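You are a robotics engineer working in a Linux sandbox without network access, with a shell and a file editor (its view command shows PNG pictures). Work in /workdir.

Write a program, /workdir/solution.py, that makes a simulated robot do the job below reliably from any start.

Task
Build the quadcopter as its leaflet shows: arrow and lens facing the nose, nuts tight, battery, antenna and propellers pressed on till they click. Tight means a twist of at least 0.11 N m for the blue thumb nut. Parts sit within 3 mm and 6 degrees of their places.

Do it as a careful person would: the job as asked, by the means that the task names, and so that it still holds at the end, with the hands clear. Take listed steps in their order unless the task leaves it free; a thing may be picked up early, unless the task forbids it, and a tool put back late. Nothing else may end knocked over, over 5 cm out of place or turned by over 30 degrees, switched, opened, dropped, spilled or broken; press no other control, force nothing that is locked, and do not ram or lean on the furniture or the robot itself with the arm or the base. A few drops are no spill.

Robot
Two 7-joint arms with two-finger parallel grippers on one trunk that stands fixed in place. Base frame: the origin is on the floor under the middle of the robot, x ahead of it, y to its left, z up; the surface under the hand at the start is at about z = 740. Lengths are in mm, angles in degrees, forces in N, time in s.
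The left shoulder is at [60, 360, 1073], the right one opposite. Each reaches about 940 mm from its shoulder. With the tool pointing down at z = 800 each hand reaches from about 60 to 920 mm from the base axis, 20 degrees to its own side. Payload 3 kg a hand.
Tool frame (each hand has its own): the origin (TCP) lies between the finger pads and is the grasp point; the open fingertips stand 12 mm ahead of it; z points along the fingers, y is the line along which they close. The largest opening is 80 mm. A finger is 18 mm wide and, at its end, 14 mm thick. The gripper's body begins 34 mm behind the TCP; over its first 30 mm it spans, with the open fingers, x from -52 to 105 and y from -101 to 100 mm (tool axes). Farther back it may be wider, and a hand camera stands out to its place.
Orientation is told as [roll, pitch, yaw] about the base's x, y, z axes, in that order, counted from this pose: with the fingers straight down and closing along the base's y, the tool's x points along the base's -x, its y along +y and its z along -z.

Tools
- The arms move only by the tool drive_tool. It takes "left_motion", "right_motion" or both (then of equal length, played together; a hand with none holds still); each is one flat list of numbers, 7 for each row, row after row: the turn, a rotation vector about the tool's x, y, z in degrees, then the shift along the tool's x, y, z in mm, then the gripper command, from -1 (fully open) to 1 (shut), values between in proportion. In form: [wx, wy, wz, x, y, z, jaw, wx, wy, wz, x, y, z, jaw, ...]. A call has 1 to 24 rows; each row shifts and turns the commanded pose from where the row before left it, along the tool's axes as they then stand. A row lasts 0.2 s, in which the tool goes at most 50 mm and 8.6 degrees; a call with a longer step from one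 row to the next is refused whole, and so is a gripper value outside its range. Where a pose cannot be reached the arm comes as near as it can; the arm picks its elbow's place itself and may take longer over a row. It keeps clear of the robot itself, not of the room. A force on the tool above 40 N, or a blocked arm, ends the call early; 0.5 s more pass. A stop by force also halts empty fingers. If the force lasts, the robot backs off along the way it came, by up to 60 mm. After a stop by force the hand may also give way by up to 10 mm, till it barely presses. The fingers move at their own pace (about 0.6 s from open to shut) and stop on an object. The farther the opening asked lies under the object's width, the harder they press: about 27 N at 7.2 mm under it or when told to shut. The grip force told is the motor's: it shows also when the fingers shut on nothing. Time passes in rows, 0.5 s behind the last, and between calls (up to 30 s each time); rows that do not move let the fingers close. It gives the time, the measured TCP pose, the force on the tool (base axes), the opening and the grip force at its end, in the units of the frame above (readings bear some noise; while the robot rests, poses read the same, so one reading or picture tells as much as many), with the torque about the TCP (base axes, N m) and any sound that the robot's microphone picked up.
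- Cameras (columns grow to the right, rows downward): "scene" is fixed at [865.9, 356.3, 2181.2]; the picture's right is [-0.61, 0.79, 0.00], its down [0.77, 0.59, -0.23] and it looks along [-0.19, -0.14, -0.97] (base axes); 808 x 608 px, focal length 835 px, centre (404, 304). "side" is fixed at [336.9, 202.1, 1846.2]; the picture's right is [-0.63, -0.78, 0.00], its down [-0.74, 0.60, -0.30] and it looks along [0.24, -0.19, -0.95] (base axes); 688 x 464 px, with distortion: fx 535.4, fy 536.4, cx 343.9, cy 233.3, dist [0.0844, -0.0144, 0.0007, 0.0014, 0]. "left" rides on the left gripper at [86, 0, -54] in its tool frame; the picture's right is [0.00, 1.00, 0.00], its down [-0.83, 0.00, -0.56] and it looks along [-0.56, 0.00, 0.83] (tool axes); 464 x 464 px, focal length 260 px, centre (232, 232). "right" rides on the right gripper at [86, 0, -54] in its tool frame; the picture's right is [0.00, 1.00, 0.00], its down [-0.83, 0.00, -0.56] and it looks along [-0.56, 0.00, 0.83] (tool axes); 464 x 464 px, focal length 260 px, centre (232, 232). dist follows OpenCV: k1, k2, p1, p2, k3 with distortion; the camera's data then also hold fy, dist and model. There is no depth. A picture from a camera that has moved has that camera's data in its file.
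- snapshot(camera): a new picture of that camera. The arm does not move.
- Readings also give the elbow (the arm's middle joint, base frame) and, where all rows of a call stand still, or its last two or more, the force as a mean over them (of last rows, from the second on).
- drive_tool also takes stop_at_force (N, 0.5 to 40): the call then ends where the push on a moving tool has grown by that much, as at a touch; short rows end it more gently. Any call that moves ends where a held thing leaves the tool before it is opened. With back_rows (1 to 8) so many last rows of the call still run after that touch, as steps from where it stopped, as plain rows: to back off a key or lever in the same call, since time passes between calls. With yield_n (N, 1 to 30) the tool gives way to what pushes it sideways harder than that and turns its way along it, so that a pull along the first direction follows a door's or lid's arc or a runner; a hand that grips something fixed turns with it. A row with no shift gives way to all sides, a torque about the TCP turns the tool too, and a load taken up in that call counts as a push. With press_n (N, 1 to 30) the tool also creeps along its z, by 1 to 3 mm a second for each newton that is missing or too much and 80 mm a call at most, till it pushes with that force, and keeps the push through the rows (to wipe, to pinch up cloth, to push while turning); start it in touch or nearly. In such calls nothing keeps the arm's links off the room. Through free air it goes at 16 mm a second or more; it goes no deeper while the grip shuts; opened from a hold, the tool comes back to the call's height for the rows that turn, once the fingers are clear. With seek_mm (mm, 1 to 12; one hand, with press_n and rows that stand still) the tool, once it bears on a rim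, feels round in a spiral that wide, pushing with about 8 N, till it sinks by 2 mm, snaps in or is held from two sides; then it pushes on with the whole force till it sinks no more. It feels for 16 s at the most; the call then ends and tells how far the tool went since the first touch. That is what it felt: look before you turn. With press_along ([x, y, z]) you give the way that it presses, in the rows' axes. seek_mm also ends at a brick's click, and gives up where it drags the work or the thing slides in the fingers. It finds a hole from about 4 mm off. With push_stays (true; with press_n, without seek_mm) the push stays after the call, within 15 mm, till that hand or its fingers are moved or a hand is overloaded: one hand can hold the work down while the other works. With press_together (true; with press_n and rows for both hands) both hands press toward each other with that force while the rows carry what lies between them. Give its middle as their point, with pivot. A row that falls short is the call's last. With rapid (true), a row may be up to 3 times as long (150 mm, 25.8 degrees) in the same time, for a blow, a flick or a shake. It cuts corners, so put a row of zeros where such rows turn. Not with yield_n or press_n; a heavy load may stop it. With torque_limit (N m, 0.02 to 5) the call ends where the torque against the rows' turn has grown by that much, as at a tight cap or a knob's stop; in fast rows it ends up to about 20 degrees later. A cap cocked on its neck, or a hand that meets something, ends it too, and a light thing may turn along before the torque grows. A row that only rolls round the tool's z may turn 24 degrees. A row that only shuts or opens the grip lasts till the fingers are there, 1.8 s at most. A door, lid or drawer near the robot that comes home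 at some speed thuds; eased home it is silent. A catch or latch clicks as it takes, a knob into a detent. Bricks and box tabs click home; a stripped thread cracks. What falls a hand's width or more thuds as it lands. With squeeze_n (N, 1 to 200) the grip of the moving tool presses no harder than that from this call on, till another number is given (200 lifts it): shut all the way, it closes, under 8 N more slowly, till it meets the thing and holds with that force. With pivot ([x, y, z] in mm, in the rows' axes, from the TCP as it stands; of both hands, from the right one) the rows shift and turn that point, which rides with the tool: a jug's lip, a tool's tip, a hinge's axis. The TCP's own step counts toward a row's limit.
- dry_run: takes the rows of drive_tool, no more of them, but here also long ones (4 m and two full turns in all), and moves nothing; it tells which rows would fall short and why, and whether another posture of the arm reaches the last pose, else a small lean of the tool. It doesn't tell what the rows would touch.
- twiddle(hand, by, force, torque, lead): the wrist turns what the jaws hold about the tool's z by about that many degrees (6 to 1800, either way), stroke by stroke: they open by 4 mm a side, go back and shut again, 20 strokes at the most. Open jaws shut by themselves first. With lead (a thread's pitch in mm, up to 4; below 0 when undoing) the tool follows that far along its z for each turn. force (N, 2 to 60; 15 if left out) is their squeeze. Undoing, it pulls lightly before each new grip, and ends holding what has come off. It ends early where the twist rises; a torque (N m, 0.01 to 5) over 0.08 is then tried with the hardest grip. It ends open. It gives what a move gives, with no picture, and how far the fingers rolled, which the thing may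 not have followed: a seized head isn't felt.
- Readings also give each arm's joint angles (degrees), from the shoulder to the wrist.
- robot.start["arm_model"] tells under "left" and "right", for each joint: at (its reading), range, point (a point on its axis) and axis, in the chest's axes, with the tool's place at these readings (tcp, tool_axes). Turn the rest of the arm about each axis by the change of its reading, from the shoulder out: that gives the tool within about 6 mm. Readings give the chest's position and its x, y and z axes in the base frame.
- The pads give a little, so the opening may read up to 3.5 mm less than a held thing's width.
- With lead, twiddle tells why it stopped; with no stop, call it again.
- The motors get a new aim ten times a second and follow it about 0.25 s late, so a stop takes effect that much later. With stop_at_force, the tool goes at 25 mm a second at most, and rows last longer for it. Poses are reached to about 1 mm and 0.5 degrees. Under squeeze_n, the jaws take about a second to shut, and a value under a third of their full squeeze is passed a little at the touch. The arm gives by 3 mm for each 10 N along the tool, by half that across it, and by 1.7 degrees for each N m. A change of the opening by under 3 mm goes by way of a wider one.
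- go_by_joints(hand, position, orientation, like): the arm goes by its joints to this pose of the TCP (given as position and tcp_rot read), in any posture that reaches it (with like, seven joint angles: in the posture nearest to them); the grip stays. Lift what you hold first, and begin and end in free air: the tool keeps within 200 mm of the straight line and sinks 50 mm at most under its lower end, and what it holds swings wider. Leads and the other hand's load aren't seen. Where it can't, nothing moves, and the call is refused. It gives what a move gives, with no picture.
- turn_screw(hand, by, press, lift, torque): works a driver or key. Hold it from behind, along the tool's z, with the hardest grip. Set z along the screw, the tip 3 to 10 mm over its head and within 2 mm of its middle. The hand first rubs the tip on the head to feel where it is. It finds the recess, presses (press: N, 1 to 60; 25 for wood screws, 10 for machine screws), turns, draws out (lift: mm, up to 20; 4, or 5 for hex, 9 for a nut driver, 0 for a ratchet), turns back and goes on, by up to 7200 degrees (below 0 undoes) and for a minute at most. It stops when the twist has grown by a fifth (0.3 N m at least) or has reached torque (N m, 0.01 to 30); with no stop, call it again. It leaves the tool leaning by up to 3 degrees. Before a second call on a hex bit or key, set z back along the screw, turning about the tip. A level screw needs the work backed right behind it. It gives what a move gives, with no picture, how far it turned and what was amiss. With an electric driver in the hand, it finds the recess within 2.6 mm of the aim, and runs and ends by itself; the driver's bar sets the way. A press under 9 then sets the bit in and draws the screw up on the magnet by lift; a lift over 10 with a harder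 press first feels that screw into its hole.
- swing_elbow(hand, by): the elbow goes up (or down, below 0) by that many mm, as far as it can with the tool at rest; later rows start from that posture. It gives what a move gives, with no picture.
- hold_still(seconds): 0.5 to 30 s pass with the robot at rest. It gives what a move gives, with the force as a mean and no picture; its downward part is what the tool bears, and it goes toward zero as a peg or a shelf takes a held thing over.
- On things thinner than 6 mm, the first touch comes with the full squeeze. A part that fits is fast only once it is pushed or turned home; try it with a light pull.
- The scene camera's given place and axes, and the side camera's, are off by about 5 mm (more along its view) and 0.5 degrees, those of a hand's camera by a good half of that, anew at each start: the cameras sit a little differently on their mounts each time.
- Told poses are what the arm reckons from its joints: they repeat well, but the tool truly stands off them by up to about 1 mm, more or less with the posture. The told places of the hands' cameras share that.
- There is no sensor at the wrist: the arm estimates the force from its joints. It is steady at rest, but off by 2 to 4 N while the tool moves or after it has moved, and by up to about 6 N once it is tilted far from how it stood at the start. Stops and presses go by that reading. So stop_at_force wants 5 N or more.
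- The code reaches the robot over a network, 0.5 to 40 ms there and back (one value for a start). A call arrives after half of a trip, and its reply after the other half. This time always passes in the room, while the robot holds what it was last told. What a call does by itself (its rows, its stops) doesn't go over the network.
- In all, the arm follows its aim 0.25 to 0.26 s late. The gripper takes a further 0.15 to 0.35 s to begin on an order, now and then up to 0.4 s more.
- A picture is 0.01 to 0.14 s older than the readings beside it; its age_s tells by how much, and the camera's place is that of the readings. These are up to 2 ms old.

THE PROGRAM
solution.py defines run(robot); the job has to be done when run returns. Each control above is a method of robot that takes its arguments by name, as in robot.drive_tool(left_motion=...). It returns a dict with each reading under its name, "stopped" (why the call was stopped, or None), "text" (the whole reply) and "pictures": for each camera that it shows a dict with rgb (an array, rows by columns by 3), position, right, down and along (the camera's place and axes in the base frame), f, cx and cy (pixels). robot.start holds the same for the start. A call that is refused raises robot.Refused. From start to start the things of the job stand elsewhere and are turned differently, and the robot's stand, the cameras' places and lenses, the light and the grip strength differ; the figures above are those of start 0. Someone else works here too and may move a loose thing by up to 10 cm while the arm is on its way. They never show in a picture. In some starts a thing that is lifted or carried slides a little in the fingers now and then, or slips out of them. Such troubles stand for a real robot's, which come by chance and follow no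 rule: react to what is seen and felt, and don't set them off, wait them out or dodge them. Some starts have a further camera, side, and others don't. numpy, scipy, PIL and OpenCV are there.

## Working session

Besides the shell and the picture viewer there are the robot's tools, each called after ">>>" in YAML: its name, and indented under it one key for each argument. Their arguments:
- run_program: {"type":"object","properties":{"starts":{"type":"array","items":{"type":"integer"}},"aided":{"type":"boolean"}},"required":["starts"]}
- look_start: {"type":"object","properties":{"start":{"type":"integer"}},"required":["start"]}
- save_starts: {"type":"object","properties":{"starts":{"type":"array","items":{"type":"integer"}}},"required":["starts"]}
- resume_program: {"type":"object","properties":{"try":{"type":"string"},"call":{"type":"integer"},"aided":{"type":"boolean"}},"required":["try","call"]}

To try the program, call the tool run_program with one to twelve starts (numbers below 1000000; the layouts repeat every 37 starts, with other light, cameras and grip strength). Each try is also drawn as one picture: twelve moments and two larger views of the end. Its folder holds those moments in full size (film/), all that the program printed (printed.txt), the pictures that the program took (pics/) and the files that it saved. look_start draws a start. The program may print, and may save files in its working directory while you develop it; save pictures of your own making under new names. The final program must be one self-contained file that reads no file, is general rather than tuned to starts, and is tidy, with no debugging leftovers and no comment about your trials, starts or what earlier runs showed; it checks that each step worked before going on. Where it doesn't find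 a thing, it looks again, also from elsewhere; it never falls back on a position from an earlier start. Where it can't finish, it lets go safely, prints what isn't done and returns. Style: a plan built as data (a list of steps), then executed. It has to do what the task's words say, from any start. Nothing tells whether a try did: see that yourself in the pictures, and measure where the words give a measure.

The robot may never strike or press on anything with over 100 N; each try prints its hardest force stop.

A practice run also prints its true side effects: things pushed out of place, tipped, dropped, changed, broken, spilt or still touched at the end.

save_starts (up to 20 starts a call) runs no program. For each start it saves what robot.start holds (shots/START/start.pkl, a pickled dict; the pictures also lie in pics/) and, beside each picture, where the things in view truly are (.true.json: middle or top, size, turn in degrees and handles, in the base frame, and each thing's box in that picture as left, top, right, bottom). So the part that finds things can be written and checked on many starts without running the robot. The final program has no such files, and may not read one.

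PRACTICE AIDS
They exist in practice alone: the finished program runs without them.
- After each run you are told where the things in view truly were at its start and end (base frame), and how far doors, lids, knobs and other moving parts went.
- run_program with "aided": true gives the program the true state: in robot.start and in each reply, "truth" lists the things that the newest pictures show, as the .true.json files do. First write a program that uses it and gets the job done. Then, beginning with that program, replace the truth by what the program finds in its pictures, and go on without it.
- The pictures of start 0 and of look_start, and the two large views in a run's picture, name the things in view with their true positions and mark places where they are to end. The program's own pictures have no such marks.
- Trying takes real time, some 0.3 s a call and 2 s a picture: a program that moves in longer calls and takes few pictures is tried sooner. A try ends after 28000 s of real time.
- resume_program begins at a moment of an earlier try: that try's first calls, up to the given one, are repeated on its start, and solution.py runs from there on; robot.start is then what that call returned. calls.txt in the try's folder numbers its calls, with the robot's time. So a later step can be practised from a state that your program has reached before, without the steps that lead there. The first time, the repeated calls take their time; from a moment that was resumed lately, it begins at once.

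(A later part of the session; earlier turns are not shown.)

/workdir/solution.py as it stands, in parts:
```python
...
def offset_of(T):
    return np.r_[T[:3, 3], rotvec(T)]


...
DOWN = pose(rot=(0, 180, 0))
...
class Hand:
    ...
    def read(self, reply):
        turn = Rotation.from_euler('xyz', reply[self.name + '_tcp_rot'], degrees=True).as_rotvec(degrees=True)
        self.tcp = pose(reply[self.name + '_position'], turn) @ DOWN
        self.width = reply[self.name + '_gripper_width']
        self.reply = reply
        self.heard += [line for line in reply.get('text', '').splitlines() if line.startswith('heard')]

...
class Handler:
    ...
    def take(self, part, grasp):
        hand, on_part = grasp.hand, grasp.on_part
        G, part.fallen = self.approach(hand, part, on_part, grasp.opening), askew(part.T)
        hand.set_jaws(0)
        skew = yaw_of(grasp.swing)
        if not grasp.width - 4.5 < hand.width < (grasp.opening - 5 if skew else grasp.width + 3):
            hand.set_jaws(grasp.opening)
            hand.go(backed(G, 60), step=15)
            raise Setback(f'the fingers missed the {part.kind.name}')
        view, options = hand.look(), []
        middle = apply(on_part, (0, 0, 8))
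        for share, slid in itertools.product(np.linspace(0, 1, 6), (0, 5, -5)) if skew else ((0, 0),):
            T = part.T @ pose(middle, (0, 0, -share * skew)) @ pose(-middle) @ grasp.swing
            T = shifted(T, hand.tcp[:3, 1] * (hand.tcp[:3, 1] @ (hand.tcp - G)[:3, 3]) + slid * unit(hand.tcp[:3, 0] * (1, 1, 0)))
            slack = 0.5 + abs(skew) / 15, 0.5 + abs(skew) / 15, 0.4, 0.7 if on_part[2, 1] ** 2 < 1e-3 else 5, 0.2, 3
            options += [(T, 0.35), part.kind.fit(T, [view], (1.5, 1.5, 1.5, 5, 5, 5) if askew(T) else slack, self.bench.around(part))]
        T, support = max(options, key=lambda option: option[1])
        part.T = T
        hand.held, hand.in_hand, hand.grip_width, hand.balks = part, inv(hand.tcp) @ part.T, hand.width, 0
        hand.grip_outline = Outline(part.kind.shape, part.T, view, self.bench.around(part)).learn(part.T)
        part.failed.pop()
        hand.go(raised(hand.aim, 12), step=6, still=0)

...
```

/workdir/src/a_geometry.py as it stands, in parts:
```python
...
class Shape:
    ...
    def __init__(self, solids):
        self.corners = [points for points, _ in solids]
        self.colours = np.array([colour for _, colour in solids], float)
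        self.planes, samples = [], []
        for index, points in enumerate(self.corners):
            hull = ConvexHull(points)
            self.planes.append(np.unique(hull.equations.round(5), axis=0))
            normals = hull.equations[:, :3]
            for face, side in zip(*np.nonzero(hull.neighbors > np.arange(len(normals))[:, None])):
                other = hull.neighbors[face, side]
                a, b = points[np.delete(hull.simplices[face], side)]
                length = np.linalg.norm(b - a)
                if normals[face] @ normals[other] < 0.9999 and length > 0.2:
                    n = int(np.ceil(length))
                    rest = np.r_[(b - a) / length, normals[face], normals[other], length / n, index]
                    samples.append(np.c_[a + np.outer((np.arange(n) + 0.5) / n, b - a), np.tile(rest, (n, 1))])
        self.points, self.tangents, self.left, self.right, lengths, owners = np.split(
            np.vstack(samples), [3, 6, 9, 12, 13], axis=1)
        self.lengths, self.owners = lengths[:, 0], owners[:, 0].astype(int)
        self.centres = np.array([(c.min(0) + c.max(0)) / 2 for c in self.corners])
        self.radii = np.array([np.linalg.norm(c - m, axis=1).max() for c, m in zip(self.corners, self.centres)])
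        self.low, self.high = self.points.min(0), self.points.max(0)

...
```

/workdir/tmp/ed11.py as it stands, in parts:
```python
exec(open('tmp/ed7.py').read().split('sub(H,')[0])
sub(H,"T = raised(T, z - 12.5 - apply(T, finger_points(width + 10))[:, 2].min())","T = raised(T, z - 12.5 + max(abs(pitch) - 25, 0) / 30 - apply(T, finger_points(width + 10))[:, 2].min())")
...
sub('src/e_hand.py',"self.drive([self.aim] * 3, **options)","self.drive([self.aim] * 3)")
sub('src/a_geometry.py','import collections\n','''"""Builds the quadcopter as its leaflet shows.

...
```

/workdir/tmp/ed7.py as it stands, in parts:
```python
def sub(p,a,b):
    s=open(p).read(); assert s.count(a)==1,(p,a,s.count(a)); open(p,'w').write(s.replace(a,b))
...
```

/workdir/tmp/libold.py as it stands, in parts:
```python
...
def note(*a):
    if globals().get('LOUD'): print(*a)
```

```bash
cd /workdir && cat > tmp/ed12.py <<'EOF'
exec(open('tmp/ed7.py').read().split('sub(H,')[0])
A='src/a_geometry.py'
sub(A,"np.r_[(b - a) / length, normals[face], normals[other], length / n, index]","np.r_[(b - a) / length, normals[face], normals[other], length / n]")
sub(A,'''        self.points, self.tangents, self.left, self.right, lengths, owners = np.split(
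            np.vstack(samples), [3, 6, 9, 12, 13], axis=1)
        self.lengths, self.owners = lengths[:, 0], owners[:, 0].astype(int)
''','''        self.points, self.tangents, self.left, self.right, lengths = np.split(np.vstack(samples), [3, 6, 9, 12], axis=1)
        self.lengths = lengths[:, 0]
''')
sub(A,"for index, points in enumerate(self.corners):\n            hull","for points in self.corners:\n            hull")
sub(H,"        T, support = max(options, key=lambda option: option[1])\n        note('held', offset_of(inv(part.T) @ T), support, offset_of(inv(T) @ hand.tcp @ DOWN))\n        part.T = T\n",
"        note('held', [(offset_of(inv(part.T) @ T), s, offset_of(inv(T) @ hand.tcp @ DOWN)) for T, s in [max(options, key=lambda o: o[1])]][0])\n        part.T = max(options, key=lambda option: option[1])[0]\n")
EOF
python tmp/ed12.py; python final.py; awk 'length>120{print FILENAME":"FNR": "$0}' solution.py | sed 's/^solution.py://' 
```

```text
undefined []
unused ['__init__', 'screw', 'run', 'explore', 'lay', '_', 'tighten', 'inspect', 'lay_out']
attrs unused set()
local explore ['step']
local inspect ['step']
2015 lines; over 130: 41 over 120: 106 max 152
79:     corners = [np.c_[np.cos(arc + k * np.pi / 2), np.sin(arc + k * np.pi / 2)] * r + (sx * (lx / 2 - r), sy * (ly / 2 - r))
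160: # ---------------------------------------------------------------- the kit: x points to the nose, z up from a part's foot
163: MAT, HOLE, BLACK, CARBON, CHIP, CELL = (105, 128, 152), (10, 11, 13), (22, 22, 23), (52, 50, 50), (62, 60, 60), (68, 68, 70)
174:         out += [lathe(STEEL, [(2.3, 3.7), (2.3, 9.7), (1.35, 11.7)], *turned(np.array([r, 0]), angle), n=12) for r in (22, 46)]
179:         lathe((35, 35, 35), [(7.45, 3.7), (7.45, 11.8)], POST), lathe(GOLD, [(3, 11.8), (3, 18.2), (1.3, 20.3)], POST, n=12)]
186:             lathe(CARBON, [(14.9, 4.2), (14.9, 12)], MOTOR, n=24), prism((35, 35, 36), rect(43.5, 23.8, 6, 35.5), 0, 3.8),
224:     return [lathe(BLUE, [(9.15, 2.6), (9.15, 11.7)], n=24), lathe(BLUE, [(6, 0), (6, 2.6)]), decal(HOLE, circle(2.6), 11.7)]
234:             lathe(BLACK, [(2.5, 26.4), (2.5, 43.7)], n=12), lathe(RED, [(6.2, 43.7), (7.85, 45.3), (7.85, 54.5), (4.9, 57.5)])]
259:             block((120, 122, 122), (19, 7, 16, -5), (21, 14, 26, -22)), block((120, 122, 122), (22, 8, 26, -20), (22, 8, 26, -38))]
428:         self.points, self.sides, self.tangents = apply(inv(T), self.points), self.sides @ T[:3, :3], self.tangents @ T[:3, :3]
500:     'red': ((185, 58, 52), 0.2, 25, 9), 'orange': ((211, 120, 61), 0.15, 18, 9), 'yellow': ((190, 165, 80), 0.2, 15, 10),
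501:     'green': ((62, 118, 88), 0.15, 18, 7), 'mint': ((132, 172, 143), 0.15, 12, 6), 'blue': ((62, 105, 175), 0.22, 18, 12),
532:             root = np.linalg.inv(np.linalg.cholesky(np.outer(colour, colour) * shade ** 2 + glare ** 2 + noise ** 2 * np.eye(3)))
543:     xs, ys = (np.arange(np.floor((shape.low[k] - margin) / cell), (shape.high[k] + margin) / cell + 1) * cell for k in (0, 1))
546:     depth, which, _ = map(np.concatenate, zip(*[shape.cast(eye, some) for some in np.array_split(rays, len(rays) // 4000 + 1)]))
560:     return {name: random.permutation(group)[:int(2 * len(group) ** 0.45)] for name, group in groups.items() if len(group) > 8}
569:         self.xs, self.ys = (np.arange(low[k] - self.RIM * self.CELL, high[k] + self.RIM * self.CELL, self.CELL) for k in (0, 1))
593:         ring = (self.layer('ground', 0) + 1 - self.layer(max(groups.keys() - {'ground'}, key=lambda n: len(groups[n])), 6)) / 2
605:         return [(flat(self.xs[i + rim], self.ys[j + rim], TABLE, best_yaw[i, j]), float(np.exp(best[i, j]))) for i, j in peaks]
615:     rays = np.dstack([(pixels - a.centre) / a.focal, np.ones(pixels.shape[:2])]) @ np.array([across, np.cross(along, across), along])
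617:     matcher = cv2.StereoSGBM_create(16, 80, 5, P1=300, P2=2400, disp12MaxDiff=1, uniquenessRatio=8, speckleWindowSize=40,
635:         return tuple(np.clip(np.rint((points[..., :2] - self.LOW) / self.CELL).astype(int), 0, np.array(self.SIZE) - 1).T)
669:     points = points[(points[:, 2] > TABLE + 14) & ((near_parts.at(points) == 0) | (points[:, 2] > TABLE + near_parts.at(points) + 25))]
680:     tents = cv2.morphologyEx(cv2.morphologyEx(covered, cv2.MORPH_CLOSE, disc(18)), cv2.MORPH_OPEN, np.ones((52, 52), np.uint8))
760:         return abs(self.spin(T)) < 170 and 200 < self.stretch(T) < 710 and x > 180 - 0.6 * min(self.side * y, 0) and self.leans_well(T)
782:                     or f'{self.name} hand out of reach' in self.reply['text'] and np.abs(offset_of(inv(goal) @ self.tcp)).max() > 5)
817:             self.read(self.robot.go_by_joints(hand=self.name, position=self.parking[:3, 3].tolist(), orientation=[0, 0, 0],
842:                          *[np.c_[circle(r), np.full(20, z)] for r, z in ((50, -110), (58, -160), (64, -220), (64, -280))]])
859:     def __init__(self, name, count, solids, period, grips, spare, entry=0.0, holes=((0, 0),), play=(0.35, 0.35, 0.2, 0.3, 0.3, 0.6)):
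889:     Kind('frame', 1, frame_solids(), 360, [(POCKET, 0, 17.5, 0, 28.5)], all_round(STUD, 30, 5) + all_round(-STUD, 30, 5)),
895:          [(42, 0, 14, 0, 24.8), (-42, 0, 14, 0, 24.8), (0, 12, 21.5, 90, 27.2), (0, -12, 21.5, 90, 27.2)], 40, [(STUD, 0), (-STUD, 0)]),
897:     Kind('orange propeller', 2, propeller_solids(ORANGE, 1), 180, *PROPELLER_GRIPS, 9, play=(0.2, 0.2, 0.3, 0.7, 0.7, 15)),
898:     Kind('green propeller', 2, propeller_solids(MINT, -1), 180, *PROPELLER_GRIPS, 9, play=(0.2, 0.2, 0.3, 0.7, 0.7, 15)),
899:     Kind('flight controller', 1, controller_solids(), 360, [(0, 0, 14, 0, 34.3)], [(0, 0, 14, 90, 34.3)], 9, rect(24, 24)),
900:     Kind('antenna', 1, antenna_solids(), ROUND, [(0, 0, 25, 0, 11.8)], [(0, 0, 48, 0, 15.7)], 8.5, play=(0.2, 0.2, 0.3, 1, 1, 0.01)),
901:     Kind('nut', 2, nut_solids(), ROUND, [(0, 0, 18.5, 0, 18.3)], [(0, 0, 14, 0, 18.3)], 17, play=(0.15, 0.15, 1.5, 0.3, 0.3, 0.01)),
902:     Kind('camera', 1, camera_solids(), 360, [(0, 0, 23, 0, 21.7)], [(3.7, 0, 24, 90, 29)], 8.5, rect(22, 22), (0.35, 0.35, 0.4, 1, 1, 1.5)))}
911:     *[Step('lay', f'{corner} arm', f'{motor} arm', 'frame', flat(0, 0, 0, yaw) @ flat(ARM, 0, 0)) for corner, motor, _, yaw in CORNERS],
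921:     *[Step('click', f'{corner} propeller', f'{blade} propeller', f'{corner} arm', flat(MOTOR, 0, 32, 90)) for corner, _, blade, _ in CORNERS],
926:     """A part at pose T, with the tool's poses on it that have failed; once built in, it belongs at `seat` on its `base`."""
945:     """Fits the frame, which comes first, and the parts that sit on it with some play; gives each part's edge supports."""
950:             outlines = [(index, Outline(part.kind.shape, part.T, view, [other.thing for other in parts if other is not part], 350))
968:     return [np.concatenate([[], *(outline.support(part.T) for index, outline in outlines if parts[index] is part)]) for part in parts]
1016:         return np.max([(self.wide if wide else relief).depth(points @ poses[:, :3, :3].transpose(0, 2, 1) + poses[:, None, :3, 3]).max(1)
1017:                        for points, relief in ((np.vstack([finger_points(opening), load]), self.near), (BODY_POINTS, self.far))], 0)
1025:     """The furniture, the loose parts, those not found where they seemed to lie, and the drone's parts under the names of their steps."""
1059:         if view.clear(point[None])[0] > 0.5 and (len(views) <= count or all(np.linalg.norm(view.eye - v.eye) > 60 for v in chosen)):
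1066:     return any(np.mean([sample(tints(view)[RIVALS[name]] - tints(view)[name], view.project(apply(T, points))) for view in views]) > 0.2
1083:         T, support = max((fit(form.shape, T @ flat(x, y, 0, turn), views, ON_TABLE, (), (reach, reach / 1.5, 2, 1.5), 150)
1094:                for T, agreement in mosaic.candidates(form.pattern, form.period, count + (20 if kind.name == 'camera' else 6))
1095:                if agreement > 0.4 and free(form, T) and (views := best_views(mosaic.views, T[:3, 3])) and not miscoloured(form, T, views)]
1100:         likely = {*sorted(left, key=lambda index: -guesses[index][2])[:3], *sorted(left, key=lambda index: -found[index][0])[:3]}
1117:     """The pose of a part that may lie any way, on the table or on the other parts, and how well the views bear it out."""
1118:     bulky, tops = Relief(cv2.morphologyEx((furniture.heights > 0).astype(np.uint8), cv2.MORPH_OPEN, disc(36))), relief_of(others)
1133:     guesses = [(agreement - lift / 250, raised(T, lift) @ rest) for (rest, groups), lift in itertools.product(attitudes(kind), (0, 10, 22, 36))
1134:                for T, agreement in mosaic.candidates({name: points + (0, 0, lift) for name, points in groups.items()}, 360, 4)]
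1137:         if len(found) < 100 and sum(np.linalg.norm((T - other)[:2, 3]) < 40 for _, other, _ in found) < 45 and not taken(T):
1139:                       for turn in (range(0, 360, 90) if kind.name in ('camera', 'flight controller') and T[2, 2] > 0.99 else (0,))]
1140:     found = [refined(T, agreement, (4, 4, 4, 10, 10, 10), (4, 2.5, 1.5), 400) for _, T, agreement in sorted(found, key=lambda r: -r[0])[:8]]
1190:         span = max(width, 2 * np.abs(points[(np.abs(points[:, 0]) < 11) & (points[:, 2] < 15), 1]).max(initial=0) * bool(skew))
1198:             found += [(cost + 8, shifted(T, by), width, 70, shifted(swing, by)) for by in np.outer(BOTH, T[:3, 1]) * (70 - span) / 2]
1203:     """The most upright pose in which a hand that holds a part at `on_part` can lower it onto the table at the origin."""
1205:     points = np.vstack([kind.shape.points[::8], apply(on_part, np.vstack([finger_points(40), BODY_POINTS[BODY_POINTS[:, 2] > -55] + (0, 0, 7)]))])
1212:     """Holds like those above on a part that lies askew, in whose axes `up` points up; those that set it upright cost less."""
1220:         for along, bite in itertools.product(np.arange(points[:, 0].min() + 7, points[:, 0].max() - 3, 7), (8, 13, 19, 25)):
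1234:                         + np.interp(tilt_of(rest), (0, 15, 50, 180), (0, 2, 20, 40)) + apply(rest, kind.shape.points)[:, 2].min() / 2)
1240:     """Poses and openings at which the side of a finger stands next to the part, and the way in which it faces the part."""
1249:                 yield axes @ shifted(T, (along, sense * ((sense * y[band]).min() - 7 - face), 0)), opening, sense * axes[:3, 1]
1253:     """About where the part comes to lie after each of some pushes of one length. Points on the table are complex numbers."""
1258:     tips, sides, ways = (np.array([(apply(push.start, (0, 0, 8)), push.start[:3, 1], unit(push.way)) for push in pushes]) @ plane).T
1271:         size = 2.1 * touch.any(1) * np.maximum((ways / normal).real, 0) / np.maximum(((force + 1j * spin * arm) / normal).real, 0.5)
1273:     return [flat(place.real, place.imag, TABLE, np.angle(turn, deg=True)) for place, turn in zip(places - turns * middle, turns)]
1321:             inner = [shifted(T, detour * unit(np.array([420 - T[0, 3], 100 * hand.side - T[1, 3], 0]))) if T[0, 3] > 520 else T
1330:             cost = (20 * depth + room.depth(across, opening, load, wide=True).max() + (height + detour) / 30 + room.cramping(hand, across) / 3
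1355:         for x, pitch, ys in ((420, 20, (420, -140)), (420, 20, (140, -420)), (625, 10, (140, -420)), (625, 10, (420, -140))):
1358:                 together(self.hands, [tool(x - back, y + aside + half, TABLE + 420, 0, pitch) @ inv(pose(hand.camera.nominal[:3, 3]))
1418:         """Searches the views for a part round its last known place, apart from the taken parts; tells whether it was found."""
1426:         slack, prior = ((4, 4, 4, 6, 6, 6), part.T) if askew(part.T) else ((6, 6, 0.45, 0.15, 0.15, 10), levelled(part.T))
1463:         missed = sorted((part for part in self.bench.missed if part.kind.upright is kind), key=lambda part: part.sighted)
1491:         spin, stretch = np.interp(abs(hand.spin(G)), (0, 150, 170), (0, 1, 4)), np.interp(hand.stretch(G), (600, 690, 710), (0, 2, 9))
1496:         """The ways to take the part from pose T, best first: proper ones that reach a goal too, or without goals, any."""
1503:             if not (hand.reaches(G) and hand.reaches(backed(G, 100))) or goals and not any(hand.reaches(goal @ on_part) for goal in goals):
1510:                 least += room.cramping(hand, way) / 3 + 12 * (not np.allclose(swing, np.eye(4)) and room.near.at(apply(T @ swing, part.kind.top)).any())
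1528:                     cost += room.cramping(hand, approach) / 3 + min(room.depth(approach, opening, wide=True).max(), 40) / 10
1529:                     options += [Push(hand, G, opening, apply(flat(0, 0, 0, turn), way), None, cost) for turn in (0, 35, -35)]
1534:                        if push.hand.reaches(shifted(push.start, push.way)) and not room.near.at(apply(ends[0], part.kind.top)).any()]
1551:                         after = self.grasps(part, T @ flat(0, 0, 0, turn), room=room, bound=min(3 * (bound - cost), HOPELESS))
1607:             T = shifted(T, hand.tcp[:3, 1] * (hand.tcp[:3, 1] @ (hand.tcp - G)[:3, 3]) + slid * unit(hand.tcp[:3, 0] * (1, 1, 0)))
1609:             options += [(T, 0.35), part.kind.fit(T, [view], (1.5, 1.5, 1.5, 5, 5, 5) if askew(T) else slack, self.bench.around(part))]
1617:         """Follows the held part's pose in the fingers by the edges that it showed when taken, and hides it in the view."""
1624:             for x, z, pitch in ((0, 0, 0), (0, 3, 0), (0, 7, 0), (3, 0, 0), (-3, 0, 0), (0, 0, 5), (0, 0, -5), (0, 2, 12), (0, 2, -12)):
1627:                     T = align([outline], T, expected, (2, 0.5, 3, 1, 4, 0.01 if part.kind.period == ROUND else 2), reach)
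1664:         """A pose on the table for the held part, clear of all else and of the drone's site, at which it is easy to take again."""
1675:         costs = (np.maximum(60 - clearance, 0) / 5 + np.linalg.norm(options[:, :2] - part.T[:2, 3], axis=1) / 200 + to_site / 150
1685:                 again, tried = self.grasps(part, T, None if askew(T) else goals or [T], room, HOPELESS), tried + 1 + 9 * askew(T)
1693:         """Moves a part, taken in whatever way is possible, to a free place; an awkward one is first pushed to lie better."""
1697:             push = tries_left and not askew(part.T) and cost > (16 if part.kind is part.kind.upright else 50) and self.best_push(part, cost)
1756:         awkward = np.linalg.norm((places - (450, 0)) * (1, 1.3), axis=1) / 120 + np.interp(elbow_room, (440, 460, 510), (20, 1.2, 0))
1763:             cost = awkward + np.maximum(230 - tall, 0) / 5 + np.maximum(32 - fixed.at(places[:, None] + turned(feet, yaw)).min(1), 0)
1790:             options = [(grasp.cost + (arrival(grasp.hand, goal @ grasp.on_part, grasp.width) if goals else 0), grasp, index)
1819:         """Refines the poses of the drone's parts from the views; gives the supports of their edges, or None if it has moved."""
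1859:         depths = np.r_[np.arange(1, min(7, total)), np.arange(7, total - 8, 3), np.arange(max(total - 8, 7), total), total]
1890:         """Lets go of the part at its seat, and checks that it sits there; one that has been made fast need not show as clearly."""
1934:         The fingers bear down on it, which keeps the drone from turning along; they slide down the nut once they slip."""
1969:         views = [self.view_drone(hand, frame, inv(frame.T) @ self.lookout(hand, frame.T[:3, 3], 150, turn))[0] for turn in (0, 90 * hand.side)]
2015:     print('Not done: ' + ', '.join(f'{step.action} {step.name}' for step in left) if left else 'The quadcopter is built.')
```

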